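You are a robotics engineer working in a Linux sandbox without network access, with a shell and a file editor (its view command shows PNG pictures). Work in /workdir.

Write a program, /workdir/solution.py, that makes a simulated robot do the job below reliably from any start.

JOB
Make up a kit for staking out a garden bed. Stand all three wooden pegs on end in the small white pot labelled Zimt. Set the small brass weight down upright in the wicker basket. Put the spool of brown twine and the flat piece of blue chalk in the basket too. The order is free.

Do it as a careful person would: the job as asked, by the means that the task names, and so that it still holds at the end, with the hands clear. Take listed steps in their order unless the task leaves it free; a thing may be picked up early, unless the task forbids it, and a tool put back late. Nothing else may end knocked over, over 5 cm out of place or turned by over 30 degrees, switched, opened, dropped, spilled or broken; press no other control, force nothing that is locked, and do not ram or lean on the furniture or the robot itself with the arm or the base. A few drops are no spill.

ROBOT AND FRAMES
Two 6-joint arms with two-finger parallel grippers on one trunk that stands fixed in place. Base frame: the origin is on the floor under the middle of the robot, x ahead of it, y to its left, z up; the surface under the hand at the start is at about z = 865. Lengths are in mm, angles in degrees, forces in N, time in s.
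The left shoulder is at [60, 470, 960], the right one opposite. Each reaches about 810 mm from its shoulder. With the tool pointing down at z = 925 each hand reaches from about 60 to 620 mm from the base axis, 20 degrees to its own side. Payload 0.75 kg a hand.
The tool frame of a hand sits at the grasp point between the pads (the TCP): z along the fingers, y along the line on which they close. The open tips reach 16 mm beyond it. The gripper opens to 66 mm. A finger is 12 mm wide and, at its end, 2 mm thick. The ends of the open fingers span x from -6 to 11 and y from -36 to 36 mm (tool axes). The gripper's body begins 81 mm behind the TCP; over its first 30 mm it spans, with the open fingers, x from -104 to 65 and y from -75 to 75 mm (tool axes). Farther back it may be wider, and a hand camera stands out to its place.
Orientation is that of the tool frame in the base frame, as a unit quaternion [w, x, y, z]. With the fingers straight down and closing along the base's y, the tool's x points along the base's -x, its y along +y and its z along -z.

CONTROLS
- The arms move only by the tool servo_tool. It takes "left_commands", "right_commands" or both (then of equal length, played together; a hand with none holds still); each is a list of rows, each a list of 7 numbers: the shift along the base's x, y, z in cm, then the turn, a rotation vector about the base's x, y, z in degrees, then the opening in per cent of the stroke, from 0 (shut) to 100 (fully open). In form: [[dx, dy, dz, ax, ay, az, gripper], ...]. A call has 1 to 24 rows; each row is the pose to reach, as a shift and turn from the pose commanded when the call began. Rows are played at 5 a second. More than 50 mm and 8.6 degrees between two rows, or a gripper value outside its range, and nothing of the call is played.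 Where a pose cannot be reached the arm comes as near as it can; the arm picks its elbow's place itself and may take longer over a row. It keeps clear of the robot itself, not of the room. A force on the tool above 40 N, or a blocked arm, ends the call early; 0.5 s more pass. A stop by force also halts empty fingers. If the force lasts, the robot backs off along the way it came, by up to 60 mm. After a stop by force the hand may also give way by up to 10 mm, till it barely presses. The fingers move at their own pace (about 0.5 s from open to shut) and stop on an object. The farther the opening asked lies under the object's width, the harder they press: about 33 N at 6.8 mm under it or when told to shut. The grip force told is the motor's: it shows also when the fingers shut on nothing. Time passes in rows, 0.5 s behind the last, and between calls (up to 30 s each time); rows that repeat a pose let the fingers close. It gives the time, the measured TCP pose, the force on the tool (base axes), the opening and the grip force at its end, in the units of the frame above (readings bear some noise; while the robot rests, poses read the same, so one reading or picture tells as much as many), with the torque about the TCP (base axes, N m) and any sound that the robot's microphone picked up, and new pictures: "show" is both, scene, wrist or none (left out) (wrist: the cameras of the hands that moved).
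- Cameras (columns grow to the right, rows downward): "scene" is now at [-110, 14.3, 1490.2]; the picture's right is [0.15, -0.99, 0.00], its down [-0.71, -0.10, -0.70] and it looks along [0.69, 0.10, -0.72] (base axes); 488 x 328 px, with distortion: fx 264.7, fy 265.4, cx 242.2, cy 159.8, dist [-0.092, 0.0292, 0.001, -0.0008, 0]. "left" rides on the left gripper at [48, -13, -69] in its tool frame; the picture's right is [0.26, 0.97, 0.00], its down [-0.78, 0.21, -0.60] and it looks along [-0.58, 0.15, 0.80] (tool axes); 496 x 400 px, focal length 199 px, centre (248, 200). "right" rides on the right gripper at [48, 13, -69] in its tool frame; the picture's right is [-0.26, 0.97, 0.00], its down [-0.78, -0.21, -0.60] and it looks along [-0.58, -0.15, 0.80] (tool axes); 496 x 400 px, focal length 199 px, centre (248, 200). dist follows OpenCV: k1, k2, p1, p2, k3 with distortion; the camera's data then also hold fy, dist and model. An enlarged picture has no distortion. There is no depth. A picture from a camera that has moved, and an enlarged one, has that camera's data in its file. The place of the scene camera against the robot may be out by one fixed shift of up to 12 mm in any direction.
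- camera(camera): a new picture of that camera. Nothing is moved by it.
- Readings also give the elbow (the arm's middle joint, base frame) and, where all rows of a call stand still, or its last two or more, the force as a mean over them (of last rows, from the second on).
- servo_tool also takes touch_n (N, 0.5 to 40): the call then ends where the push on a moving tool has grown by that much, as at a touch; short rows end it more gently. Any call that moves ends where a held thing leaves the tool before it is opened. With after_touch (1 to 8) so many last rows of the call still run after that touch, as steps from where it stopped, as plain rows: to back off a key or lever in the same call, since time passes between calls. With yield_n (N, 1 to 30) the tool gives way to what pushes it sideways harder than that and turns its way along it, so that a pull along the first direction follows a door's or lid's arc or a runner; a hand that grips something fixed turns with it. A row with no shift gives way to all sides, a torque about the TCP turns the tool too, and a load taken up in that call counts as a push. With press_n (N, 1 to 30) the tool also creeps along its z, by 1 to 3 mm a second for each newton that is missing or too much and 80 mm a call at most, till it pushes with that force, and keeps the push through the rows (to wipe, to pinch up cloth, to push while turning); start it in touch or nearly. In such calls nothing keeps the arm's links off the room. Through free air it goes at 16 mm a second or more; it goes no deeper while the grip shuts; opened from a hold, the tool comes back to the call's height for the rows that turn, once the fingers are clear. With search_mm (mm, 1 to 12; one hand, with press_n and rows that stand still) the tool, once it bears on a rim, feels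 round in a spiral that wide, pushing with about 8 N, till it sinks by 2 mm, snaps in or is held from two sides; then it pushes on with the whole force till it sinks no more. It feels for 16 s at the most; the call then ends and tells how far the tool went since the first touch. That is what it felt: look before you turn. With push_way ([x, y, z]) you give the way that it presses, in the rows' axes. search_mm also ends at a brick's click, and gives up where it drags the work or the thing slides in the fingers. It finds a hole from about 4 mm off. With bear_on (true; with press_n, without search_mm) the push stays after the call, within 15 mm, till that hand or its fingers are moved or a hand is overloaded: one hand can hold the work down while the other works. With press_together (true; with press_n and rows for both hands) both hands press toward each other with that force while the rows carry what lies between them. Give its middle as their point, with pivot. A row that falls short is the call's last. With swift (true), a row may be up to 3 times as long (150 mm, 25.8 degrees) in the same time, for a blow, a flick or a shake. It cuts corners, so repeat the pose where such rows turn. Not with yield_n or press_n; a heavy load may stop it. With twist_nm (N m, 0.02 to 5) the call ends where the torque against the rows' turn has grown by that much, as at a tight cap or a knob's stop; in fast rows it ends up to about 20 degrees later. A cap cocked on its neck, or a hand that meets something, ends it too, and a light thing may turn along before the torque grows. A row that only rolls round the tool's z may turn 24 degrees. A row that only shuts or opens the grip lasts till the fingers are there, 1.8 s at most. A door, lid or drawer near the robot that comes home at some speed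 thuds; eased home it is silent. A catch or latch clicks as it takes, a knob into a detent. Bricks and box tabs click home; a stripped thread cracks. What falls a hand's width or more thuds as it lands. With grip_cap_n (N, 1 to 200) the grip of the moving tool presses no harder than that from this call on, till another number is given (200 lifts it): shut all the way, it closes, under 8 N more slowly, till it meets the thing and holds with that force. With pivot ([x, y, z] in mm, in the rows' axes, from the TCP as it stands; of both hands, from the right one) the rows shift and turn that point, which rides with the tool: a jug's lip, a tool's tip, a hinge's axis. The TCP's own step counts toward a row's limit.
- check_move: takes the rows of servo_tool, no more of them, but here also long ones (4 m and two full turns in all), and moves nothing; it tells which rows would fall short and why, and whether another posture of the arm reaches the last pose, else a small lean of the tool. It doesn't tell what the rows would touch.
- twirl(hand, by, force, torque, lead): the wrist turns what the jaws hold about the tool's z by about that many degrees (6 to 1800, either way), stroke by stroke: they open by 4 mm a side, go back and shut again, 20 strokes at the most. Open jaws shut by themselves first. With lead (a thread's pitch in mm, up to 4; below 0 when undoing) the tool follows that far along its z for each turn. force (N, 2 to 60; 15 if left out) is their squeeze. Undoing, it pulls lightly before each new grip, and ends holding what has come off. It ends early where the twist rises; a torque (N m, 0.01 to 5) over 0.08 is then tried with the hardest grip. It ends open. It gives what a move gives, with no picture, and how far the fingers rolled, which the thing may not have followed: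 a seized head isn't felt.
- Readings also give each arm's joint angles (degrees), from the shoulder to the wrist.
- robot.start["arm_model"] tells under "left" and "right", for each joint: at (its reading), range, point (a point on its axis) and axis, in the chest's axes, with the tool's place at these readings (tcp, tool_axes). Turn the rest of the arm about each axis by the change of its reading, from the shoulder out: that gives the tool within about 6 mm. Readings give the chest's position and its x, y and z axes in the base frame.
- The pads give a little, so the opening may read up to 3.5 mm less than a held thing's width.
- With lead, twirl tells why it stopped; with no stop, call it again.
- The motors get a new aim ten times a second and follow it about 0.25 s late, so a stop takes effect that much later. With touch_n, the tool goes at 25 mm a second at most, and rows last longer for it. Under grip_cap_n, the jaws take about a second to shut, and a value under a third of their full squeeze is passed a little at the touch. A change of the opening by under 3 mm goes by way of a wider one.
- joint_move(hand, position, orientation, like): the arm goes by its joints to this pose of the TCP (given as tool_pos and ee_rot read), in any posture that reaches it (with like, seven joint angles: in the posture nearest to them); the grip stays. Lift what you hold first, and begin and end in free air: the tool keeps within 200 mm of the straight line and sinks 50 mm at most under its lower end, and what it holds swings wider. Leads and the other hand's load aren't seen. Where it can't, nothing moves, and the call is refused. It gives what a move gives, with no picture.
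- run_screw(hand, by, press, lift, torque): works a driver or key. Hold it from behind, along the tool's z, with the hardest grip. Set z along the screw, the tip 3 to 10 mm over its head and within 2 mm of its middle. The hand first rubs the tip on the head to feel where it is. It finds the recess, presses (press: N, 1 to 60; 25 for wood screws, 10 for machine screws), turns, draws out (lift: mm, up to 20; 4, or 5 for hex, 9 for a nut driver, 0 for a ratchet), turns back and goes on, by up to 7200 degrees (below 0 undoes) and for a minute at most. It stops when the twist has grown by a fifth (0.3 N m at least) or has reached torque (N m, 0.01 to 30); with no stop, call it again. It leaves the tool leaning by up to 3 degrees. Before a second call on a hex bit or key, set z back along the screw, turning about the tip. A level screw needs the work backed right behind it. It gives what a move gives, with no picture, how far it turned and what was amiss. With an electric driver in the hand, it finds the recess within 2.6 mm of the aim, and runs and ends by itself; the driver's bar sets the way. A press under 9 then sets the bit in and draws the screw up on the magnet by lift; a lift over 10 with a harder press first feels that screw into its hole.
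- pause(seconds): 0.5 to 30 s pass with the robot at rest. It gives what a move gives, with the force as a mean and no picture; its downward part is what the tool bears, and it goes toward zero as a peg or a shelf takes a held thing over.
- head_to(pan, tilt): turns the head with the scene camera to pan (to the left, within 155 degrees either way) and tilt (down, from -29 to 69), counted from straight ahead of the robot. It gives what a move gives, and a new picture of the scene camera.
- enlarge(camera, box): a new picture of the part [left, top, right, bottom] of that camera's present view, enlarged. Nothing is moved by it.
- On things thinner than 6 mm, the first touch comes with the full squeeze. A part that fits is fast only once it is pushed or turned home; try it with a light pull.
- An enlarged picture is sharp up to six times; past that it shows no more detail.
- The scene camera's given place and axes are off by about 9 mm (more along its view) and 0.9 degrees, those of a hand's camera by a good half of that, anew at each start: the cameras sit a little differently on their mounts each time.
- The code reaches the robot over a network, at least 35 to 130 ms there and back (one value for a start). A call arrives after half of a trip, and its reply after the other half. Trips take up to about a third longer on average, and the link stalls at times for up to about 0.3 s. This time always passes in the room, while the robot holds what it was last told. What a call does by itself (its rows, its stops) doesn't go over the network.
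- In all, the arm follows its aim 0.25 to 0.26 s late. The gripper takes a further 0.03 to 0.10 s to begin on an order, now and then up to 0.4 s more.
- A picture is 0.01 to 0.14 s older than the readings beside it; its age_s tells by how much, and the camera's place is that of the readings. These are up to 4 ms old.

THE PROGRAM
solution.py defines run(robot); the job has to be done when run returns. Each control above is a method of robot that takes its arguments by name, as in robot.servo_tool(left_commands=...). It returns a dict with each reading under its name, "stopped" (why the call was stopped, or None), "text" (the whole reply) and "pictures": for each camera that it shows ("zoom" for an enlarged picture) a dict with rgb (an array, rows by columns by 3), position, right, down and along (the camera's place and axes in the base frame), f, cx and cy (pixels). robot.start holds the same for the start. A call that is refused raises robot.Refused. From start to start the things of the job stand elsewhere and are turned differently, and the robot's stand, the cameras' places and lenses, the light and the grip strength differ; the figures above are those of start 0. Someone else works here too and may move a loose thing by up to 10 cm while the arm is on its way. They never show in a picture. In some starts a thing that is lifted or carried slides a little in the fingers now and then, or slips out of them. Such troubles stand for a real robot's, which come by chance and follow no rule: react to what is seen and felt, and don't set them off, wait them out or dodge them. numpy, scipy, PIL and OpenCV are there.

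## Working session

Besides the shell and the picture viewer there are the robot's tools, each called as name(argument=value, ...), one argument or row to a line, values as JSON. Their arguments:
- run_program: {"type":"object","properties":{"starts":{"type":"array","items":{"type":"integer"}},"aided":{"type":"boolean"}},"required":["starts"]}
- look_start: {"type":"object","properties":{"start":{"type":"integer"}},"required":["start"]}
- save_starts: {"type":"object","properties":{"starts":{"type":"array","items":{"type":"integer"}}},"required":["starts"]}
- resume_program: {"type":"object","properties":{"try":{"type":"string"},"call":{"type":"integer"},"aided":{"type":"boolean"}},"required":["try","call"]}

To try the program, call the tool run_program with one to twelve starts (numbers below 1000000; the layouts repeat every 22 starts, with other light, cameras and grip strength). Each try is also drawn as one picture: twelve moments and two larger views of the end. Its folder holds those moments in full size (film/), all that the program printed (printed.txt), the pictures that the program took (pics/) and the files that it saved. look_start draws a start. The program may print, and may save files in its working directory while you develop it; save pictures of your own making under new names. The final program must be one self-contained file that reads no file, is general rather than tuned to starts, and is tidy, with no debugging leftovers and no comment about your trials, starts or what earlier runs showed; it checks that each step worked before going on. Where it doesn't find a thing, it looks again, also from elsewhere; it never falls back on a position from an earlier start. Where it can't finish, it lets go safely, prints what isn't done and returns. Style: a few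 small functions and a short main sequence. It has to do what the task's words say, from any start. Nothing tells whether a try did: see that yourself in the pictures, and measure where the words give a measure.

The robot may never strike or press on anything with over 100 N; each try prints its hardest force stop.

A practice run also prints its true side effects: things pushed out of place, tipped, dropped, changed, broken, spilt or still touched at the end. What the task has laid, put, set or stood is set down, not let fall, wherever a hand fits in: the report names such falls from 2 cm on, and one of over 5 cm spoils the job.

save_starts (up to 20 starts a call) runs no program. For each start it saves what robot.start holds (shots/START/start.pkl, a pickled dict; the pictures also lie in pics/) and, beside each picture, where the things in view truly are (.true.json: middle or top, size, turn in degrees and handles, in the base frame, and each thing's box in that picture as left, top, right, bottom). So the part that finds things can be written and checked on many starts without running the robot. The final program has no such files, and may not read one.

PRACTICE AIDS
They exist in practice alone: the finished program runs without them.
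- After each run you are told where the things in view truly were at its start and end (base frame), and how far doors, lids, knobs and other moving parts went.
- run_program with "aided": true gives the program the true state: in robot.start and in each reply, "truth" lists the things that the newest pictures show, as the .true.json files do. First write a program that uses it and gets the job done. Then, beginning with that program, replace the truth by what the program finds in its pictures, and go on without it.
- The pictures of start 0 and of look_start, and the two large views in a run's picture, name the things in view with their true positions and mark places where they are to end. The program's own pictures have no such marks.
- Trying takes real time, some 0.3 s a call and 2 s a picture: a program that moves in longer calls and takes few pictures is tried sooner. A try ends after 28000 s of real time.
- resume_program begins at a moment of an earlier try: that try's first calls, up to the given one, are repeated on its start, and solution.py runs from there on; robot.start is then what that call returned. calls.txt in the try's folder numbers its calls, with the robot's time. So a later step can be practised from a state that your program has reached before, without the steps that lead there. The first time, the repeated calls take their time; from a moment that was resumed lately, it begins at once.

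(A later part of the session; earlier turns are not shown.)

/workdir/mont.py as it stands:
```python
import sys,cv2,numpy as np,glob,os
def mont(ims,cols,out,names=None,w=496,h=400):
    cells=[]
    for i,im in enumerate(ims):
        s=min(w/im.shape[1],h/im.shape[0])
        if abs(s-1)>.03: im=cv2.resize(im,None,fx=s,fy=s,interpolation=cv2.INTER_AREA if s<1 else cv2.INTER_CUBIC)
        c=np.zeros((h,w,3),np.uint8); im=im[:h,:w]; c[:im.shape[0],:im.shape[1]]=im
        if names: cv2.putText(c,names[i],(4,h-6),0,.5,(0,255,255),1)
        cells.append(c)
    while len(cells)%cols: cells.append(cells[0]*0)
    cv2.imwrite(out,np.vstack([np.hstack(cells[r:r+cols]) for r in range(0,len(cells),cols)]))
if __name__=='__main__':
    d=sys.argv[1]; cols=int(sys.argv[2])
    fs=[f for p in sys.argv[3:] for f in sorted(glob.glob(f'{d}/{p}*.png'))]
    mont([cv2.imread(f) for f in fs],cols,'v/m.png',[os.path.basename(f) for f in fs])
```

```bash
cd /workdir && cat src/30_arm.py src/40_plan.py
```

```text
# ---------------------------------------------------------------- arms

LINK, WRIST = 303.0, 200.0
# Of the shoulder and the elbow: friction in N mm going down and up, and give in degrees per N mm.
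SINKING, RISING, GIVE = np.array([-1800, -1900]), np.array([2600, 2200]), np.array([3.7e-4, 1.7e-4])
BODY_PARTS = [box((-35, 25), (-75, 75), (-115, -81)), box((-35, 35), (-45, 45), (-240, -62)),
              box((-104, -35), (-25, 25), (-135, -88)), box((35, 65), (-25, 25), (-100, -60))]


def finger_parts(opening):
    """Convex parts of both fingers in the tool frame."""
    sections = ((16, -2, 10, 0, 2), (-22, -20, 17, 4, 19), (-32, -25, 27, 5, 23), (-62, -28, 29, 5, 27))
    slices = [[box((x0, x1), side * (opening / 2 + np.array([y0, y1])), [z]) for z, x0, x1, y0, y1 in sections]
              for side in (-1, 1)]
    return [np.vstack(part) for finger in slices for part in (finger[:2], finger[1:])]


def excess(value, low, high):
    return max(low - value, value - high, 0)


class Hand:
    """One arm with its gripper and camera. error is the shift and spin from the read pose to the true one,
    way_out the pose from which it last went down, and origin the pose in which it took what it holds."""

    def __init__(self, robot, name, side):
        self.robot, self.name, self.reply = robot, name, robot.start
        self.shoulder = np.array([60.0, 470 * side, 960])
        self.home = Pose(np.array([270.0, 300 * side, 1170]), pointing(0, 12))
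        self.error, self.opening = np.zeros((2, 3)), STROKE
        self.mount = self.grey = self.way_out = self.origin = None

    def read(self, what):
        return np.array(self.reply[f"{self.name}_{what}"])

    @property
    def reading(self):
        return Pose(self.read("tool_pos"), Rotation.from_quat(np.roll(self.read("ee_rot"), -1)).as_matrix())

    @property
    def pose(self):
        return self.reading.moved(*self.error)

    @property
    def holding(self):
        return self.opening == 0 and self.read("grip_width") > 4

    def parts(self):
        return tuple(map(self.pose, finger_parts(self.read("grip_width")) + BODY_PARTS))

    def joints(self, pose):
        """The arm's heading, shoulder and elbow and the wrist's roll, bend and twist for a pose of the tool."""
        reach = pose([0, 0, -WRIST]) - self.shoulder
        rise, fold = np.degrees([np.arcsin(reach[2] / norm(reach)), np.arccos(min(norm(reach) / LINK / 2, 1))])
        x, y, z = pose.R.T @ turn("ZY", heading(reach), fold - rise)
        wrist = np.arctan2(z[1], -z[2]), np.arctan2(norm(z[1:]), z[0]), np.arctan2(y[0], -x[0])
        return np.array([heading(reach), -rise - fold, 2 * fold, *np.degrees(wrist)])

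    def tool_at(self, joints):
        upper, fore = turn("ZY", *joints[:2]), turn("ZY", joints[0], joints[1] + joints[2])
        R = fore @ turn("XYX", *joints[3:]) @ turn("Y", 90)
        return Pose(self.shoulder + LINK * (upper + fore)[:, 0] + WRIST * R[:, 2], R)

    def torques(self):
        """What the shoulder and the elbow feel: their friction and any push on the tool."""
        yaw, shoulder, elbow = self.joints(self.reading)[:3]
        upper, fore = turn("ZY", yaw, shoulder), turn("ZY", yaw, shoulder + elbow)
        return LINK * np.cross([(upper + fore)[:, 0], fore[:, 0]], self.read("contact_force")) @ fore[:, 1]

    def strain(self, pose):
        """0 for a comfortable pose, and about 25 at the limit of a joint."""
        reach, (roll, bend, twist) = pose([0, 0, -WRIST]) - self.shoulder, self.joints(pose)[3:]
        return sum(e ** 2 for e in (excess(norm(reach), 190, 530) / 11, excess(norm(reach[:2]), 140, 999) / 16,
                                    excess(roll, -135, 135) / 5, excess(twist, -135, 135) / 5,
                                    excess(bend, 38, 103) / 4))

    def path(self, goal, stride, arch):
        """Joint angles from here to the goal; the wrist's joints turn evenly, so none meets its limit."""
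        start, goal = self.reading, goal.moved(*-self.error)
        first, last = self.joints(start), self.joints(goal)
        shares = np.linspace(0, 1, 2 + int(max((norm(goal.p - start.p) + 2 * arch) / stride, abs(last - first).sum() / 8)))
        return [self.joints(Pose(start.p + share * (goal.p - start.p) + arch * np.sin(np.pi * share) * UP,
                                 self.tool_at(first + share * (last - first)).R)) for share in shares]

    def command(self, joints, torques):
        """The pose to ask for so that the soft joints stay at these angles under these torques."""
        return self.tool_at(joints - np.r_[0, GIVE * torques + .4, 0, 0, 0])

    def commands(self, path):
        """The poses to ask for so that the joints, held back by friction, follow the path."""
        torques = self.torques()
        yield self.command(path[0], torques)
        for here, there in zip(path, path[1:]):
            step, before = (there - here)[1:3], torques
            torques = np.select([step > .03, step < -.03], [before.clip(None, SINKING), before.clip(RISING)], before)
            if abs(torques - before).max() > 1000:
                yield self.command(here, torques)
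            yield self.command(there, torques)

    def play(self, poses, openings=()):
        """Play the poses after the first as rows; the fingers go by way of the given openings."""
        held, openings = self.holding, iter(openings)
        for i in range(0, len(poses) - 1, 24):
            rows = [[*(pose.p - poses[i].p) / 10, *rotvec(pose.R @ poses[i].R.T), 100 * next(openings, self.opening) / STROKE]
                    for pose in poses[i + 1:i + 25]]
            self.reply = self.robot.servo_tool(**{f"{self.name}_commands": np.array(rows).tolist()})
            if held and not self.holding:
                raise Failed(f"the {self.name} hand has lost what it held")
            if self.reply["stopped"]:
                raise Failed(f"the {self.name} arm was stopped: {self.reply['stopped']}")

    def move(self, goal, stride, arch=0):
        self.play(list(self.commands(self.path(goal, stride, arch))))

    def travel(self, goal, within=8):
        """Go to the goal through free air."""
        self.reply = self.robot.pause(seconds=.5)
        for _ in range(3):
            if norm(self.pose.p - goal.p) > within or norm(rotvec(self.pose.R @ goal.R.T)) > within / 2:
                self.move(goal, 25 if self.holding else 35, min(32, norm(goal.p[:2] - self.pose.p[:2]) // 30 * 8))
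        if norm(self.pose.p - goal.p) > 25:
            raise Failed(f"the {self.name} hand does not get there")

    def lower(self, goal, step=10):
        """Feel the way down to the goal. Tells how far above it something was in the way."""
        self.way_out = self.way_out or self.pose
        way = self.pose.p - goal.p
        height = way[2]
        while height > 1.5:
            before, drop = height, min(height, step)
            self.move(goal.moved(way * max(0, (height - drop) / way[2])), step / 2)
            height = self.pose.p[2] - goal.p[2]
            if before - height < drop / 3 or self.torques()[0] < 2.5 * SINKING[0]:
                break
        return height

    def rise(self):
        goal, self.way_out = self.way_out, None
        if goal:
            self.move(goal, 12)

    def grip(self, opening):
        """Take any push off the tool, then open or shut the fingers gently."""
        start, end = np.clip([self.read("grip_width"), opening], 0, STROKE)
        steps = [self.opening] * 2 + list(np.linspace(start, end, 1 + int(abs(end - start) / 4))[1:])
        joints, self.opening = self.joints(self.reading), end
        self.play([self.command(joints, self.torques())] + [self.command(joints, 0)] * (len(steps) + 2), steps)

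    def look(self, marks):
        """A wide picture. Where it shows the counter, the hand's true pose is taken from it."""
        self.reply = self.robot.pause(seconds=.5)
        pic = self.robot.camera(camera=self.name)["pictures"][self.name]
        view = replace(View.of(pic), pose=self.pose @ self.mount, grey=self.grey)
        try:
            view = locate(marks, view)
        except Failed:
            note("no grain")
        true, self.grey = view.pose @ self.mount.inverse(), view.grey
        self.error = np.array([true.p - self.reading.p, rotvec(true.R @ self.reading.R.T)])
        note("look", self.name, true.p, *self.error)
        return replace(view, blockers=self.parts()[:4])


# ---------------------------------------------------------------- planning

LIFT = 125.0
PINCH = np.array([4.0, 0, 11])


def above(tool, height):
    """The tool's pose on its way in: back along its lean from low places, straight up from the pot."""
    return tool.moved(height * (UP - tool.R[:, 2] * [.5, .5, 0] * (tool.p[2] < COUNTER + 65)))


def holds(thing, pitches):
    """Poses of the tool in the thing's frame that pinch it with the fingertips just off the ground,
    each with a cost for its lean."""
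    flat = thing.kind is CHALK
    sides = (0,) if thing.upright else range(0, 360, 90 if flat else 180)
    pinches = thing.kind.pinches[:1] if thing.upright else thing.kind.pinches
    for pinch, side, pitch, roll in product(pinches, sides, pitches, (0,) if flat else (0, -12, 12)):
        R = pointing(heading(thing.pose.R[:, 1]) - 90 + side, pitch, roll)
        tool = Pose(thing.pose([0, 0, pinch]) - R @ PINCH, R)
        tips = tool(box((-2, 10), (-12, 12), [16]))[:, 2].min()
        yield thing.pose.inverse() @ tool.moved(max(0, thing.bottom + .5 - tips) * UP), (pitch / 20) ** 2 + (roll / 4) ** 2 + side % 180 / 15


def width(kind, hold):
    """How wide a thing is between the fingers."""
    return round(np.ptp(np.vstack(kind.parts) @ hold.R[:, 1]))


@lru_cache
def bodies(kind, opening):
    """Search trees of the gripper and of the thing that it holds."""
    return cKDTree(cloud(finger_parts(opening) + BODY_PARTS, 1500)), cKDTree(cloud(kind.parts))


def gap(tree, pose, obstacles):
    return tree.query(pose.inverse()(obstacles), distance_upper_bound=20)[0].min(initial=20)


def cheapest(work, hand, kind, hold, options, limit=np.inf):
    """Of these (cost, pose) of a held thing, the best once strain and lack of room are counted in."""
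    if not options:
        return limit, None
    gripper, body = bodies(kind, width(kind, hold) + 12)
    best, obstacles = (limit, None), work.obstacles(options[0][1].p)
    strains = [hand.strain(pose @ hold) + hand.strain(above(pose @ hold, LIFT)) for _, pose in options]
    for strain, (cost, pose) in sorted(zip(strains, options), key=lambda pair: pair[0] + pair[1][0]):
        cost += strain if strain < 40 else np.inf
        for tool in (above(pose @ hold, height) for height in (0, LIFT / 3, LIFT * 2 / 3) if cost < best[0]):
            room, own_room = gap(gripper, tool, obstacles), gap(body, tool @ hold.inverse(), obstacles)
            room = min(room, tool(np.vstack(BODY_PARTS))[:, 2].min() - COUNTER - 6)
            cost += (20 / room) ** 2 + (12 / (own_room + 2)) ** 2 if room > 2.5 else np.inf
            cost += 5 * work.trespass(tool(gripper.data[::10]))
        best = min(best, (cost, pose), key=lambda option: option[0])
    return best


def far_first(targets, hold):
    """The targets that the fingers point down at, with a cost that keeps the middle and the near side
    free for later, and a level gripper from between the head and what it holds."""
    places, options = [target.p for target in targets], []
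    middle, spread = np.mean(places, axis=0), np.ptp(places, axis=0).max()
    for target in targets:
        out, along = target.p - middle, target.R @ hold.R[:, 2]
        hiding = excess(along[:2] @ middle[:2] / norm(middle[:2]), -1, .3) * (along[2] > -.7)
        if along[2] < -.15:
            options.append((np.interp(norm(out), [0, 19, 45], [35, 6, 3]) * (spread > 0) - 3 * np.tanh(out @ along / 15) + 60 * hiding, target))
    return options


def swivelled(thing, hold):
    """Poses that the thing takes as fingers close on it from other sides, each with its cost."""
    pinch = (thing.pose @ hold)(PINCH)
    spins = range(0, 360, 15) if thing.upright else (0, -12, 12, -24, 24)
    return [(0 if thing.upright else abs(spin) / 3, Pose(pinch, turn("Z", spin)) @ thing.pose.moved(-pinch)) for spin in spins]


def plan(work, hand, thing, targets):
    """The grasp that suits both the thing's place and one of its targets:
    its cost, and the tool's pose in the base frame and in the thing's."""
    erect = abs(targets[0].R[2, 2]) > .7 and not thing.upright
    options = []
    for hold, lean in holds(thing, (-40, -30, -20, 20, 30, 40) if erect else (-30, -15, 0, 15, 25, 40)):
        cost, start = cheapest(work, hand, thing.kind, hold, swivelled(thing, hold))
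        options.append((lean + cost, hold, start))
    best, grasp, said = np.inf, (None, None), ()
    for cost, hold, start in sorted(options, key=lambda option: option[0]):
        if cost < best:
            place, target = cheapest(work, hand, thing.kind, hold, far_first(targets, hold), best - cost)
            if target:
                best, grasp = cost + place, (start @ hold, hold)
                said = (round(cost, 1), round(place, 1), hold.p, grasp[0].R[:, 2] * 10, round(rotvec(start.R @ thing.pose.R.T)[2]), hand.joints(grasp[0])[3:].round(), hand.joints(target @ hold)[3:].round())
    note("plan", *said)
    return best, *grasp


def route(work, hand, thing, targets):
    """The cost of bringing a thing to its targets, and where to take it first. Where no one grasp serves
    for a thing that has fallen over or into the basket, that is a stop on the open counter."""
    best, rests = (plan(work, hand, thing, targets)[0], targets), thing.kind.rests
    for detour, rest, spread in ((50, rests[0], 180), (80, rests[-1], 45), (110, rests[-1], 180)):
        if best[0] > detour + 20 and (thing.bottom > COUNTER + 2 or len(rests) > 1 and not thing.upright):
            stops = counter_targets(work, hand, rest, spread)
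            best = min(best, (detour + plan(work, hand, thing, stops)[0], stops), key=lambda option: option[0])
    return best


def choose(work, hand, kind, hold, targets):
    """The best of the targets for a thing that is held so."""
    cost, target = cheapest(work, hand, kind, hold, far_first(targets, hold))
    if target is None:
        raise Failed(f"there is no room for the {kind.name}")
    note("choose", cost, target.p, 10 * (target @ hold).R[:, 2], hand.joints(target @ hold)[3:].round())
    return target


def basket_targets(basket, kind):
    """Poses of a thing in its first rest on the basket's floor, turned any way round."""
    tilt, height = kind.rests[0]
    places = basket.pose(lathed((0, 46, 42), (0, 22, 20, 6)) + (BASKET_FLOOR + height - basket.pose.p[2]) * UP)
    return [Pose(place, turn("ZY", yaw, tilt)) for yaw in range(0, 360, 15) for place in places]


def counter_targets(work, hand, rest, spread):
    """Poses on the most open spot before a hand: nearly upright, or lying within spread of the way to its shoulder."""
    spots = box(work.back_row - np.arange(150, 230, 25), hand.home.p[1] * np.arange(.8, 1.3, .1), [COUNTER + rest[1]])
    spot = max(spots, key=lambda spot: norm((work.obstacles(spot) - spot)[:, :2], axis=1).min(initial=200))
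    return [Pose(spot, turn("ZY", heading(hand.shoulder - spot) + yaw, tilt))
            for yaw in range(-spread, spread + 1, 15) for tilt in ((90,) if rest[0] else (-14, 14))]


def pot_targets(pot):
    """Poses of a peg that stands in the pot, either end down, leaning a little away from the middle."""
    targets = []
    for out in box((-1, 0, 1), (-1, 0, 1), [0]) @ pot.pose.R.T:
        lean = from_rotvec(1.5 * np.cross(UP, out))
        middle = np.r_[pot.pose.p[:2], POT_FLOOR] + 10 * out + lean @ (51 * UP)
        targets += [Pose(middle, lean @ turn("ZY", yaw, flip)) for yaw in range(0, 360, 15) for flip in (0, 180)]
    return targets
```

```bash
cd /workdir && cat src/50_job.py src/dev.py
```

```text
# ---------------------------------------------------------------- the workplace

class Workplace:
    """The robot's hands and cameras, placed against the counter, and what stands where."""

    def __init__(self, robot):
        self.robot, self.hands = robot, (Hand(robot, "left", 1), Hand(robot, "right", -1))
        self.scene = self.greys = self.marks = self.back_row = self.basket = self.pot = None
        self.clutter = np.zeros((0, 3))
        self.contents = {BASKET: self.clutter, POT: self.clutter}
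        self.pegs_stood, self.basket_shift = 0, np.zeros(3)

    def calibrate(self):
        """Place all cameras against the counter, and find the basket and the pot."""
        hand_views = []
        for hand in self.hands:
            hand.travel(hand.home)
            wide = View.of(self.robot.camera(camera=hand.name)["pictures"][hand.name])
            hand.mount = calibrate_mount(enlarged(self.robot, hand.name, wide, (108, 10, 388, 236)), hand.reading)
            hand_views.append(replace(wide, pose=hand.pose @ hand.mount))
        wide = View.of(self.robot.head_to(pan=0, tilt=52)["pictures"]["scene"])
        windows = [np.array([[u, v], [u + .48, v + .33]]) * wide.K[0, 0] + wide.K[:2, 2]
                   for v in (-.34, -.02) for u in (-.92, -.46, 0, .46)]
        whole = stitch([enlarged(self.robot, "scene", wide, window.ravel()) for window in windows])
        whole, self.greys = calibrate_scene(whole, hand_views)
        whole = replace(whole, grey=np.mean(self.greys, axis=0))
        places, descriptors = grain(whole, WORKTOP)
        bare = sample(whole.evidence["counter"], whole.pixels(places)) > 0
        self.scene, self.marks = replace(wide, pose=whole.pose), (places[bare], descriptors[bare])
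        self.back_row = np.percentile(places[bare, 0], 5) + 277
        for hand, view in zip(self.hands, hand_views):
            hand.grey = locate(self.marks, view).grey
        self.basket, self.pot = first(find(BASKET, [whole], WORKTOP), BASKET), first(find_pot(whole, WORKTOP), POT)

    def scene_view(self, point, radius):
        share = np.clip(.5 + point[1] / 600, 0, 1)
        wide = replace(self.scene, grey=share * self.greys[0] + (1 - share) * self.greys[1],
                       blockers=self.hands[0].parts() + self.hands[1].parts())
        return close_up(self.robot, "scene", wide, point, radius)

    def hand_view(self, hand, point, radius):
        return close_up(self.robot, hand.name, hand.look(self.marks), point, radius)

    def blocked(self, view, floor=COUNTER):
        """The view, knowing that the basket and the pot with its pegs hide a part of the counter."""
        pot = self.pot.pose(np.vstack([rounded_square(-35, 30), rounded_square(75, 40)]))
        return replace(view, blockers=view.blockers + (pot, *self.basket.parts(3))) if floor == COUNTER else view

    def fill(self, container, things):
        """Note what is in a container, so that it goes along when that is moved."""
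        self.contents[container.kind] = np.reshape([cloud(thing.parts()[:1]) - container.pose.p for thing in things], (-1, 3))
        return things

    def obstacles(self, place):
        """Points of all that stands near a place."""
        points = np.vstack([self.clutter, self.basket.pose(BASKET_WALL), self.pot.pose(POT_WALL),
                            self.basket.pose.p + self.contents[BASKET], self.pot.pose.p + self.contents[POT]])
        return points[norm((points - place)[:, :2], axis=1) < 280]

    def trespass(self, points):
        """How far points lie in the back row of kitchenware, where clear glass may stand unseen."""
        return np.minimum(points[:, 0] - self.back_row, COUNTER + 110 - points[:, 2]).clip(0).mean()


def first(things, kind):
    if not things:
        raise Failed(f"the {kind.name} is not seen")
    return things[0]


def clutter(views, area, things):
    """Points of all that stands on the counter, but for the first of the things."""
    heights = COUNTER + np.arange(6, 120, 8)
    grid = box(*(np.arange(low, high, 6) for low, high in area.T + [[0, 80], [0, 0]]), heights)
    seen = np.array([sample(view.evidence["counter"], view.pixels(grid)) for view in views])
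    filled = ((seen <= 0).all(axis=0) & (seen[0] < 0)).reshape(-1, len(heights))
    solid = grid[np.logical_and.accumulate(filled, axis=1).ravel()]
    known = [cloud(thing.parts()) for thing in things]
    apart = cKDTree(np.reshape(known, (-1, 3))[:, :2]).query(solid[:, :2])[0] > 22
    return np.vstack([solid[apart], *known[1:]])


def aim(hand, point, line):
    """Bring the hand's camera to see a point between the open fingers, as nearly along that line as it can."""
    sight, here = (PINCH - hand.mount.p) / norm(PINCH - hand.mount.p), hand.joints(hand.pose)
    turns = [pointing(*angles) for angles in product(range(0, 360, 20), range(-80, 81, 10), (-20, -10, 0, 10, 20))]
    poses = [Pose(point - R @ (norm(line) * sight + hand.mount.p), R) for R in turns if R @ sight @ line > .85 * norm(line)]
    hand.opening = STROKE
    hand.travel(min(poses, key=lambda pose: hand.strain(pose) + norm(hand.joints(pose) - here) / 60
                    - 200 * pose.R @ sight @ line / norm(line)), 12)


def see_basket(work):
    """Find the basket anew. Tells how far it has moved."""
    place = work.basket.pose.p
    work.basket = first(find(BASKET, [work.scene_view(place, 210)], around(place, 280)), BASKET)
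    return work.basket.pose.p - place


def see_into_basket(work):
    """What lies in the basket."""
    see_basket(work)
    hand, middle, things = work.hands[1], work.basket.pose.p, []
    aim(hand, middle, -215 * UP)
    views = [work.hand_view(hand, middle, 100)]
    hand.travel(hand.home)
    for kind in (WEIGHT, SPOOL, CHALK, PEG):
        found = find(kind, views, around(middle, 90), BASKET_FLOOR, .35 if kind is WEIGHT else .55)
        things += [thing for thing in found if norm(thing.pose.p - middle) < 93][:1]
    return work.fill(work.basket, things)


def see_into_pot(work):
    """The pegs that stand in the pot, the newest first."""
    hand, place = work.hands[0], work.pot.pose.p
    hand.travel(hand.home)
    place = first(find_pot(work.scene_view(place, 160), around(place, 160)), POT).pose.p
    side = work.scene_view(place + 30 * UP, 90)
    aim(hand, place, -225 * UP)
    top = work.hand_view(hand, place, 80)
    hand.travel(hand.home)
    work.pot = first(find_pot(top, around(place, 60)), POT)
    known = cKDTree(work.pot.pose.p + work.contents[POT])
    return work.fill(work.pot, sorted(pegs_in(work.pot, top, side), key=lambda peg: -known.query(peg.parts()[0])[0].sum()))


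def search_counter(work, kind, hand, spot=None):
    """The things of a kind on one hand's side of the counter, seen from its home or from over a spot.
    What else stands there is noted too."""
    middle = np.r_[work.basket.pose.p[0] + 20, hand.home.p[1] * .95, COUNTER]
    area = middle[:2] + np.array([[-200, -330], [200, 330]])
    hand.travel(hand.home)
    scene = work.scene_view(middle, 290)
    if spot is not None:
        aim(hand, spot, np.array([60, 0, -305]))
    views = [work.blocked(view) for view in (scene, hand.look(work.marks))]
    hand.travel(hand.home)
    things = find(kind, views, area)
    work.clutter = clutter(views, area, things)
    if things and spot is None and agreement(views[1:], things[0]) < .5:
        return search_counter(work, kind, hand, things[0].pose.p)
    return things


def search(work, kind):
    """Things of that kind: on their usual side, else in the basket, else anywhere on the counter."""
    hands = work.hands[::1 if kind is PEG else -1]
    things = search_counter(work, kind, hands[0])
    if not things:
        inside = see_into_basket(work)
        things = [thing for thing in inside if thing.kind is kind]
        work.fill(work.basket, [thing for thing in inside if thing.kind is not kind])
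    for hand in hands:
        things = things or search_counter(work, kind, hand, work.basket.pose.p + [80, hand.home.p[1] * .6, -45])
    return things


# ---------------------------------------------------------------- taking things

def slide_basket(work, shift):
    """Draw the basket along the counter, with shut fingers from within."""
    withdraw(work)
    see_basket(work)
    way = shift / norm(shift)
    wall = max(work.basket.pose(ring(12, 102, 90, 72)), key=lambda point: point @ way)
    hand, inside = work.hands[int(way[1] > 0)], Pose(wall - 25 * way, pointing(heading(way), 25))
    hand.grip(1)
    hand.travel(above(inside, 80))
    hand.look(work.marks)
    if hand.lower(inside, 20) < 8:
        hand.move(inside.moved(25 * way + shift), 4)
        hand.move(inside, 8)
    withdraw(work)
    work.basket_shift += see_basket(work)
    note("slid", shift, work.basket_shift)


def make_room(work, hand, thing, targets):
    """Slide the basket aside if its rim keeps the hand from the thing."""
    basket = work.basket
    way = (basket.pose.p - thing.pose.p) * [1, 1, 0]
    if thing.bottom < COUNTER + 2 and norm(way) < 180 and norm(work.basket_shift) < 20:
        way[0] = min(way[0], max(0, work.back_row - 135 - basket.pose.p[0]) * abs(way[1]) / 42)
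        shift = 42 * way / norm(way)
        work.basket = replace(basket, pose=basket.pose.moved(shift))
        eased = route(work, hand, thing, targets())[0]
        work.basket = basket
        if route(work, hand, thing, targets())[0] > eased + 30:
            slide_basket(work, shift)


def restore_basket(work):
    if norm(work.basket_shift) > 20:
        slide_basket(work, -work.basket_shift)


def follow(grasp, thing, seen):
    """The grasp, carried along from where the thing was thought to be to where it is seen."""
    spin = 0 if thing.upright else (heading(seen.axis) - heading(thing.axis) + 90) % 180 - 90
    return Pose(seen.pose.p, turn("Z", spin)) @ grasp.moved(-thing.pose.p)


def approach(work, hand, thing, targets):
    """Bring the open hand close over the thing, looking on the way. Gives the grasp and the hold."""
    kind, floor, hand.opening = thing.kind, round(thing.bottom), STROKE
    for _ in range(4):
        _, grasp, hold = plan(work, hand, thing, targets)
        if grasp is None:
            raise Failed(f"there is no way to take the {kind.name}")
        hand.travel(above(grasp, LIFT))
        views = [work.blocked(hand.look(work.marks), floor)]
        if kind is PEG and thing.upright:
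            return grasp, hold
        before, thing = thing, min(find(kind, views, around(thing.pose.p, 100), floor, .4), key=thing.distance, default=None)
        if thing is None or thing.distance(before) > 35:
            break
        if thing.distance(before) < 9:
            hand.lower(above(follow(grasp, before, thing), 40), 90)
            views = [work.blocked(hand.look(work.marks), floor)]
            seen = fit(views, thing)
            note("near", seen.pose.p, seen.distance(thing), agreement(views, seen))
            if seen.distance(thing) < 7 and agreement(views, seen) > .35:
                return follow(grasp, before, seen), hold
            hand.rise()
    raise Failed(f"the {kind.name} is not where it was seen")


def pick_up(work, hand, thing, targets):
    """Take the thing so that it can go to one of the targets, and lift it. Gives the tool's pose in its frame."""
    grasp, hold = approach(work, hand, thing, targets)
    hand.opening = width(thing.kind, hold) + 16
    short = hand.lower(grasp)
    note("at grasp", short, hand.pose.p - grasp.p, rotvec(hand.pose.R @ grasp.R.T))
    if short > 5:
        raise Failed(f"the fingers do not get round the {thing.kind.name}")
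    hand.grip(0)
    if abs(hand.read("grip_width") + 1 - width(thing.kind, hold)) > 5:
        let_go(hand)
        raise Failed(f"the {thing.kind.name} is not gripped well")
    hand.origin = grasp
    hand.rise()
    return hold


def set_down(hand, goal):
    """Lower what the hand holds, gently at the last. Tells whether the way down was free."""
    free = hand.lower(above(goal, 10)) < 6
    if free:
        hand.lower(above(goal, -3), 4)
    note("set down", hand.pose.p - goal.p, rotvec(hand.pose.R @ goal.R.T), hand.torques())
    return free


def let_go(hand):
    hand.grip(hand.read("grip_width") + 12)
    hand.origin = None
    hand.rise()


def lay_on_counter(work, hand, goal):
    hand.travel(above(goal, LIFT))
    hand.look(work.marks)
    set_down(hand, goal)
    let_go(hand)


def fetch(work, thing, targets):
    """Get a thing into a hand so that it can go to its targets. Gives the hand and the hold."""
    kind = thing.kind
    for _ in range(4):
        hand = work.hands[0 if kind is PEG or thing.pose.p[1] > work.basket.pose.p[1] + 90 else 1]
        make_room(work, hand, thing, targets)
        _, stops = route(work, hand, thing, ends := targets())
        hold = pick_up(work, hand, thing, stops)
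        if stops is ends:
            return hand, hold
        lay_on_counter(work, hand, choose(work, hand, kind, hold, stops) @ hold)
        thing = first(search(work, kind), kind)
    raise Failed(f"the {kind.name} does not come to lie handily")


def withdraw(work):
    """Lay what a hand still holds back where it was, and bring both hands home."""
    for hand in work.hands[::-1]:
        hand.rise()
        if hand.holding and hand.origin:
            lay_on_counter(work, hand, hand.origin)
        hand.opening = STROKE
        hand.travel(hand.home)


# ---------------------------------------------------------------- the job

def see_held_peg(work, hand, watcher, hold):
    """Find the pot and the peg that hangs over it. Gives the tool's pose in the peg's frame."""
    place = work.pot.pose.p
    aim(watcher, place + 90 * UP, np.array([60, 215, -185]))
    views = [work.hand_view(watcher, place + 85 * UP, 130), work.scene_view(place + 85 * UP, 150)]
    work.pot = first(find_pot(views[0], around(place, 150)) or find_pot(views[1], around(place, 150)), POT)
    if len(work.contents[POT]):
        views = [replace(view, blockers=(*view.blockers, work.pot.pose.p + work.contents[POT])) for view in views]
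    return find_held_peg(views, Thing(PEG, hand.pose @ hold.inverse())).inverse() @ hand.pose


def stand_in_pot(work, peg):
    """Take the peg by one end, turn it upright and lower it into the pot while the other hand watches."""
    (hand, hold), watcher = fetch(work, peg, lambda: pot_targets(work.pot)), work.hands[1]
    for _ in range(4):
        target, place = choose(work, hand, PEG, hold, pot_targets(work.pot)), work.pot.pose.p
        hand.travel(above(target @ hold, 145))
        for heights in ((125,), (110, 84), (70,)):
            hold = see_held_peg(work, hand, watcher, hold)
            if norm(work.pot.pose.p - place) > 7:
                break
            if heights[0] == 125:
                hand.travel(above(target @ hold, 125), 4)
            elif any(hand.lower(above(target @ hold, height)) > 5 for height in heights):
                break
        else:
            if set_down(hand, target @ hold) and find_pot(work.hand_view(watcher, place, 90), around(place, 48)):
                let_go(hand)
                work.pegs_stood += 1
                return watcher.travel(watcher.home)
        work.clutter = np.vstack([work.clutter, cloud(Thing(PEG, target).parts())])
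        hand.rise()
    raise Failed("the peg does not get down into the pot")


def stand_pegs(work):
    """Stand pegs in the pot till three are in it. One that has fallen in is lifted and set down anew."""
    while True:
        inside = see_into_pot(work)
        if work.hands[0].origin and len(inside) > work.pegs_stood:
            pegs = inside[:1]
            work.fill(work.pot, inside[1:])
        else:
            pegs = search(work, PEG) if min(len(inside), work.pegs_stood) < 3 else []
        if not pegs and max(len(inside), work.pegs_stood) >= 3:
            return restore_basket(work)
        stand_in_pot(work, first(pegs, PEG))


def put_in_basket(work, thing):
    """Carry the thing over the basket and set it down on the floor of that."""
    kind = thing.kind
    hand, hold = fetch(work, thing, lambda: basket_targets(work.basket, kind))
    for _ in range(4):
        target = choose(work, hand, kind, hold, basket_targets(work.basket, kind))
        hand.travel(above(target @ hold, LIFT))
        hand.look(work.marks)
        if norm(see_basket(work)) < 12:
            if set_down(hand, target @ hold):
                return let_go(hand)
            work.clutter = np.vstack([work.clutter, cloud(Thing(kind, target).parts())])
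            hand.rise()
    raise Failed(f"the {kind.name} does not get down into the basket")


def pack(work, kind):
    put_in_basket(work, first(search(work, kind), kind))
    restore_basket(work)
    if kind in missing_from_basket(work):
        note(f"CHECK the {kind.name} is not in the basket as it should be")


def missing_from_basket(work):
    inside = [thing.kind for thing in see_into_basket(work) if thing.kind is CHALK or thing.upright]
    return [kind for kind in (WEIGHT, SPOOL, CHALK) if kind not in inside]


def attempt(work, name, step, *arguments):
    """Do a step, beginning it again after each mishap. Tells whether it got done."""
    for _ in range(7):
        try:
            withdraw(work)
            step(work, *arguments)
            return True
        except (Failed, work.robot.Refused) as trouble:
            print(f"{name}: {trouble}"[:100])
            note("FAILED", trouble)
    print(f"Not done: {name}")
    return False


def run(robot):
    work = Workplace(robot)
    if attempt(work, "finding the pot and the basket", Workplace.calibrate):
        attempt(work, "standing the pegs in the pot", stand_pegs)
        for kind in (WEIGHT, SPOOL, CHALK):
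            attempt(work, f"putting the {kind.name} in the basket", pack, kind)
    attempt(work, "clearing the hands", withdraw)


# ---- development only
import pickle, traceback, time
np.set_printoptions(precision=1, suppress=True, linewidth=220, legacy='1.25')
LOG, LINES = [], []
def note(*a):
    LINES.append(f'[{len(LOG) - 1}] ' + ' '.join(str(round(float(x), 2)) if isinstance(x, float) else str(x) for x in a))
    if globals().get('ECHO'): print(LINES[-1])
class Logged:
    def __init__(s, robot): s._r = robot; s.start = robot.start; s.Refused = robot.Refused; LOG.append(('start', {}, robot.start))
    def __getattr__(s, name):
        def call(**k):
            r = getattr(s._r, name)(**k); LOG.append((name, k, r))
            if name == 'servo_tool':
                h = 'left' if 'left_commands' in k else 'right'; rows = k[h + '_commands']
                note('    .', h[0], 't', r['time_s'], len(rows), np.array(rows[-1]) * [10, 10, 10, 1, 1, 1, .66], {a: b for a, b in k.items() if 'comm' not in a} or '', '->', np.array(r[h + '_tool_pos']), 'F', np.array(r[h + '_contact_force']), 'w', r[h + '_grip_width'], r['stopped'] or '',
                     *[(a, b) for a, b in r.items() if ' ' in a and not any(w in a for w in ('joint', 'chest', 'head pan')) or a in ('sound', 'heard')])
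            return r
        return call
_run = run
def run(robot):
    del LOG[:], LINES[:]
    try: _run(Logged(robot))
    except Exception: note(traceback.format_exc()); print(traceback.format_exc()[-600:])
    finally:
        if not globals().get('ECHO'):
            pickle.dump(LOG, open('log.pkl', 'wb')); pickle.dump(VIEWS, open('views.pkl', 'wb')); open('notes.txt', 'w').write('\n'.join(LINES) + '\n')
VIEWS = {}
def _keep(f):
    def g(*a, **k):
        v = f(*a, **k); VIEWS[len(LOG) - 1] = (v.pose.p, v.pose.R, v.K, v.grey, v.blockers); return v
    return g
Hand.look = _keep(Hand.look); enlarged = _keep(enlarged)
```

```bash
cd /workdir && cat lib.py pv.py ed.py; grep -v '     \. ' runs/010_start9/notes.txt | grep -E 'held peg|FAILED|choose|plan|pot' | cut -c1-200 | head -70
```

```text
import pickle,glob,time
exec(''.join(open(f).read() for f in sorted(glob.glob('/workdir/src/[0-9]*.py'))))
exec(open('/workdir/src/dev.py').read());ECHO=True
from mont import mont
np.set_printoptions(precision=1,suppress=True,linewidth=200)
def surveys():
    for s,(vs,tr,mt) in pickle.load(open('survey.pkl','rb')).items():
        yield s,[View(a,Pose(p,R),K,g) for a,p,R,K,g in vs],tr,[Pose(*m) for m in mt]
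class Run:
    def __init__(s,name):
        s.d='/workdir/runs/'+name; s.L=pickle.load(open(s.d+'/log.pkl','rb')); s.V=pickle.load(open(s.d+'/views.pkl','rb'))
    def view(s,i):
        p,R,K,g,b=s.V[i]; return View(np.asarray(list(s.L[i][2]['pictures'].values())[0]['rgb']),Pose(p,R),K,g,b)
    def truth(s,i,word=''):
        return [t for t in s.L[i][2].get('truth',[]) if word in t['name']]
def draw(v,things=(),ev=None):
    im=np.ascontiguousarray(v.rgb[...,::-1])
    if ev is not None:
        e=v.evidence[ev] if isinstance(ev,str) else ev; im=np.uint8(im*.5+np.dstack([e==0,e.clip(0),0*e])*120)
    for t in things:
        for p in t.parts(): cv2.polylines(im,[np.int32(v.outline(p).round())],True,(0,0,255),1)
    return im
import sys
from lib import *
r=Run(sys.argv[1]); c=int(sys.argv[2]); ev=sys.argv[3] if not sys.argv[3][0].isdigit() else None
idx=[]
for a in sys.argv[3+bool(ev):]:
    lo,hi=map(int,(a.split('-')*2)[:2]); idx+=[i for i in range(lo,hi+1) if i in r.V]
w=min(1400//c,560)
mont([draw(r.view(i),(),ev) for i in idx],c,'v/m.png',[str(i) for i in idx],w,int(w*.78))
def sub(f,a,b):
    f='/workdir/src/'+f; s=open(f).read(); assert s.count(a)==1,(f,a,s.count(a)); open(f,'w').write(s.replace(a,b))
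[19] pot [384.   97.5 900. ] 0.59
[23] pot [384.   97.5 900. ] 0.56
[31] pot [386.   98.5 900. ] 0.98
[31] in pot -0.8593348 [379.   91.4 919.9] [-0.1  0.6 10. ]
[36] plan 5.2 18.4 [-13.  -0.  34.] [ 3.4 -0.6 -9.4] 0 [ 17.  36. -43.] [-110.   39.  -47.]
[36] plan 5.2 18.4 [-13.  -0.  34.] [ 3.4 -0.6 -9.4] 0 [ 17.  36. -43.] [-110.   39.  -47.]
[49] choose 18.36 [389.7  82.9 920. ] [ 2.4 -8.9 -3.8] [-110.   39.  -47.]
[59] pot [385.  96. 900.] 0.74
[59] held peg [ 392.6   87.4 1063.3] [1.2 3.7 2.4] [2.  3.5 0. ] [0.81, 0.76]
[66] pot [385.   96.5 900. ] 0.74
[66] held peg [ 391.2   84.  1045.5] [1.1 1.3 1. ] [-1.4 -0.   0. ] [0.8, 0.92]
[76] pot [384.5  96.5 900. ] 0.68
[76] held peg [ 389.7   83.8 1002.9] [-0.1  1.   0.1] [-1.5 -0.1 -0. ] [0.86, 0.85]
[89] pot [384.5  96.  900. ] 0.6
[98] pot [384.5  97.  900. ] 0.5
[107] pot [386.  98. 900.] 0.96
[107] in pot 0.7021155 [389.3  86.7 919.9] [ 0.2 -0.6 10. ]
[107] in pot 0.004347996 [393.7  87.  920. ] [ 0.  0. 10.]
[112] plan 4.9 20.9 [-10.2   0.  -41.5] [ 3.4 -0.  -9.4] 0 [25. 53. 89.] [-81.  72. 127.]
[112] plan 4.9 20.9 [-10.2   0.  -41.5] [ 3.4 -0.  -9.4] 0 [25. 53. 89.] [-81.  72. 127.]
[126] choose 20.95 [381.4 113.4 920. ] [-2.4 -9.2 -3.1] [-81.  72. 127.]
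[136] pot [385.   96.5 900. ] 0.67
[136] held peg [ 388.9  116.7 1066.4] [8.6 3.2 5.7] [3.4 1.3 0. ] [0.75, 0.58]
[143] pot [385.   96.5 900. ] 0.68
[143] held peg [ 382.1  110.7 1049.6] [-0.1 -4.   3.4] [ 1.1  1.7 -0. ] [0.78, 0.61]
[153] pot [385.   96.5 900. ] 0.68
[153] held peg [ 383.7  112.5 1004.6] [ 2.3 -1.5  0.9] [ 1.8  2.3 -0. ] [0.73, 0.74]
[167] pot [385.   96.5 900. ] 0.65
[177] pot [385.  97. 900.] 0.4
[185] pot [386.  98. 900.] 0.95
[185] in pot 1.2540507 [389.3  86.2 919.9] [-0.2 -0.4 10. ]
[185] in pot 1.1326132 [382.4 110.7 919.9] [ 0.4 -0.2 10. ]
[185] in pot 0.05409179 [393.1  86.6 920. ] [ 0.  0. 10.]
[190] plan 8.2 58.9 [-13.2  -0.  -38. ] [ 6.4  0.9 -7.7] 0 [  45.   65. -115.] [61. 58. 76.]
[190] plan 8.2 58.9 [-13.2  -0.  -38. ] [ 6.4  0.9 -7.7] 0 [  45.   65. -115.] [61. 58. 76.]
[204] choose 58.86 [370.4  94.3 920. ] [ 7.9  0.1 -6.1] [61. 58. 76.]
[214] pot [385.5  96.  900. ] 0.59
[214] held peg [ 369.6   98.2 1062.4] [ 2.1  4.2 -0.4] [-1.2  0.2 -0. ] [0.66, 0.0]
[214] FAILED the peg is not seen in the hand
[243] pot [385.   97.5 900. ] 0.38
[252] pot [386.  98. 900.] 0.95
[252] in pot 1.2398138 [389.3  86.2 919.9] [-0.2 -0.4 10. ]
[252] in pot 1.1439234 [382.4 110.7 919.9] [ 0.4 -0.2 10. ]
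[252] in pot 0.20464738 [396.6  85.3 919.9] [-0.6 -0.1 10. ]
[257] plan 8.2 58.9 [-13.2  -0.  -38. ] [ 6.3  1.  -7.7] 0 [  45.   66. -115.] [61. 58. 76.]
[257] plan 8.2 58.9 [-13.2  -0.  -38. ] [ 6.3  1.  -7.7] 0 [  45.   66. -115.] [61. 58. 76.]
[272] choose 58.86 [370.4  94.3 920. ] [ 7.9  0.1 -6.1] [61. 58. 76.]
[282] pot [385.5  97.  900. ] 0.59
[282] held peg [ 369.5   88.1 1064.4] [ 2.6 -5.5  0.8] [-1.8 -1.7  0. ] [0.6, 0.0]
[282] FAILED the peg is not seen in the hand
[312] pot [385.  97. 900.] 0.4
[321] pot [386.5  98.5 900. ] 0.95
[321] in pot 1.2484871 [389.8  86.7 919.9] [-0.2 -0.4 10. ]
[321] in pot 1.1121967 [382.9 111.2 919.9] [ 0.4 -0.2 10. ]
[321] in pot 0.14734358 [384.4  89.3 920. ] [ 0.  0. 10.]
[326] plan 8.2 58.8 [-13.2   0.  -38. ] [ 6.3  1.2 -7.7] 0 [  44.   67. -116.] [61. 58. 76.]
[326] plan 8.2 58.8 [-13.2   0.  -38. ] [ 6.3  1.2 -7.7] 0 [  44.   67. -116.] [61. 58. 76.]
[341] choose 58.85 [370.9  94.8 920. ] [ 7.9  0.1 -6.1] [61. 58. 76.]
[351] pot [385.5  96.5 900. ] 0.6
[351] held peg [ 370.3   92.7 1066.1] [ 1.8 -0.7 -1.3] [ 2.4 -2.1  0. ] [0.66, 0.0]
[351] FAILED the peg is not seen in the hand
[381] pot [385.   97.5 900. ] 0.39
[389] pot [386.  98. 900.] 0.94
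[389] in pot 1.2517557 [389.3  86.2 919.9] [-0.2 -0.4 10. ]
[389] in pot 1.0868171 [383.  110.4 920. ] [ 0.  0. 10.]
[389] in pot 0.20410156 [396.6  85.3 919.9] [-0.6 -0.1 10. ]
[394] plan 8.2 62.5 [-13.2   0.  -38. ] [ 6.3  1.3 -7.7] 0 [  44.   67. -116.] [61. 58. 76.]
[394] plan 8.2 62.5 [-13.2   0.  -38. ] [ 6.3  1.3 -7.7] 0 [  44.   67. -116.] [61. 58. 76.]
[409] choose 62.53 [370.4  94.3 920. ] [ 7.9  0.1 -6.1] [61. 58. 76.]
[419] pot [385.5  97.  900. ] 0.61
```

```bash
cd /workdir && grep -E 'CHECK' runs/010_start*/notes.txt | cut -c1-150; ls runs | tail -30
```

```text
runs/010_start9/notes.txt:[722] CHECK the spool is not in the basket as it should be
runs/010_start9/notes.txt:[773] CHECK the chalk is not in the basket as it should be
004_start12
004_start13
004_start14
004_start16
004_start18
004_start4
004_start5
004_start6
004_start9
005_start12
006_start12
007_start0
007_start1
007_start12
008_start0
008_start12
008_start2
008_start3
009_start11
009_start12
009_start18
009_start4
009_start5
009_start6
010_start4
010_start5
010_start6
010_start7
010_start8
010_start9
```

```bash
cd /workdir && python pv.py 010_start9 3 205-214 && tail -n 60 runs/010_start9/notes.txt | grep -v '     \. ' | cut -c1-200; grep -n -E 'FAILED|found (spool|chalk|weight)' runs/010_start9/notes.txt | cut -c1-150 | tail -30
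```

```text
[719] look right [ 357.4 -104.8 1051. ] [ 1.9  0.1 -2.2] [-1.2  2.6 -1.4]
[722] found weight [452.5 -64.4 890. ] [0. 0. 1.] 0.59
[722] found weight [ 423.8 -171.9  883. ] [-0.5 -0.9  0. ] 0.57
[722] found weight [384.1 -51.2 890. ] [0. 0. 1.] 0.53
[722] found weight [425.6  -7.7 883. ] [ 0.5 -0.8  0. ] 0.43
[722] found weight [ 443.4 -114.   883. ] [0.5 0.8 0. ] 0.38
[722] CHECK the spool is not in the basket as it should be
[728] look right [ 266.9 -301.4 1177. ] [ 1.  -0.8 -1.1] [-0.9  1.1 -2.9]
[729] found chalk [ 345.5 -308.6  868.5] [0. 1. 0.] 0.97
[729] plan 9.2 8.0 [-13.   0.  -4.] [ -0.  -0. -10.] -12 [ -0.  55. 134.] [-0. 65. -9.]
[729] plan 9.2 8.0 [-13.   0.  -4.] [ -0.  -0. -10.] -12 [ -0.  55. 134.] [-0. 65. -9.]
[733] look right [ 342.6 -313.4 1006.3] [-0.4 -1.5 -0.3] [-0.2  1.3 -2.6]
[733] found chalk [ 346.1 -308.2  868.5] [0. 1. 0.] 0.89
[736] look right [ 345.8 -312.5  920.7] [-0.4 -1.5 -0.5] [-0.3  1.3 -2.5]
[736] near [ 346.5 -308.3  868.5] 0.58 0.87
[740] at grasp 0.23 [ 0.6 -0.3  0.2] [ 0.2 -0.4  0. ]
[742] choose 8.02 [ 334.4 -129.9  874.5] [  0.   0. -10.] [-0. 65. -9.]
[747] look right [ 339.8 -124.4 1010.3] [2.9 0.2 0.2] [-1.8  0.3 -2.7]
[748] found basket [357.2 -90.4 916. ] [0. 0. 1.] 0.85
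[748] found basket [ 308.4 -101.9  916. ] [0. 0. 1.] 0.72
[763] set down [-0.2 -0.3  0.2] [ 0.1 -0.  -0.1] [-6772.4 -5247.6]
[766] found basket [358.2 -90.2 916. ] [0. 0. 1.] 0.84
[770] look right [ 361.8 -103.  1049.9] [ 2.3 -0.4 -1.1] [-1.8  2.5 -1.3]
[773] found weight [ 390.6 -141.3  890. ] [0. 0. 1.] 0.81
[773] found weight [443.6 -34.8 890. ] [0. 0. 1.] 0.67
[773] found weight [ 427.3 -161.7  890. ] [0. 0. 1.] 0.6
[773] found weight [ 320.9 -176.3  890. ] [0. 0. 1.] 0.55
[773] found weight [385.1 -51.  890. ] [0. 0. 1.] 0.52
[773] CHECK the chalk is not in the basket as it should be
172:[214] FAILED the peg is not seen in the hand
233:[282] FAILED the peg is not seen in the hand
295:[351] FAILED the peg is not seen in the hand
356:[419] FAILED the peg is not seen in the hand
419:[489] FAILED the peg is not seen in the hand
481:[558] FAILED the peg is not seen in the hand
535:[617] FAILED the left hand has lost what it held
540:[627] found weight [ 290.2 -274.2  884. ] [0. 0. 1.] 0.81
545:[631] found weight [ 289.  -274.8  884. ] [0. 0. 1.] 0.95
582:[669] found weight [ 426.6 -161.4  890. ] [0. 0. 1.] 0.59
583:[669] found weight [384.7 -51.9 890. ] [0. 0. 1.] 0.53
584:[669] found weight [436.1 -38.  883. ] [-0.8  0.6  0. ] 0.52
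588:[678] found spool [ 245.2 -373.7  882. ] [0. 0. 1.] 0.98
593:[682] found spool [ 245.3 -373.4  882. ] [0. 0. 1.] 0.83
594:[682] found spool [ 180.5 -404.   878. ] [0. 1. 0.] 0.52
633:[722] found weight [452.5 -64.4 890. ] [0. 0. 1.] 0.59
634:[722] found weight [ 423.8 -171.9  883. ] [-0.5 -0.9  0. ] 0.57
635:[722] found weight [384.1 -51.2 890. ] [0. 0. 1.] 0.53
636:[722] found weight [425.6  -7.7 883. ] [ 0.5 -0.8  0. ] 0.43
637:[722] found weight [ 443.4 -114.   883. ] [0.5 0.8 0. ] 0.38
640:[729] found chalk [ 345.5 -308.6  868.5] [0. 1. 0.] 0.97
645:[733] found chalk [ 346.1 -308.2  868.5] [0. 1. 0.] 0.89
684:[773] found weight [ 390.6 -141.3  890. ] [0. 0. 1.] 0.81
685:[773] found weight [443.6 -34.8 890. ] [0. 0. 1.] 0.67
686:[773] found weight [ 427.3 -161.7  890. ] [0. 0. 1.] 0.6
687:[773] found weight [ 320.9 -176.3  890. ] [0. 0. 1.] 0.55
688:[773] found weight [385.1 -51.  890. ] [0. 0. 1.] 0.52
```

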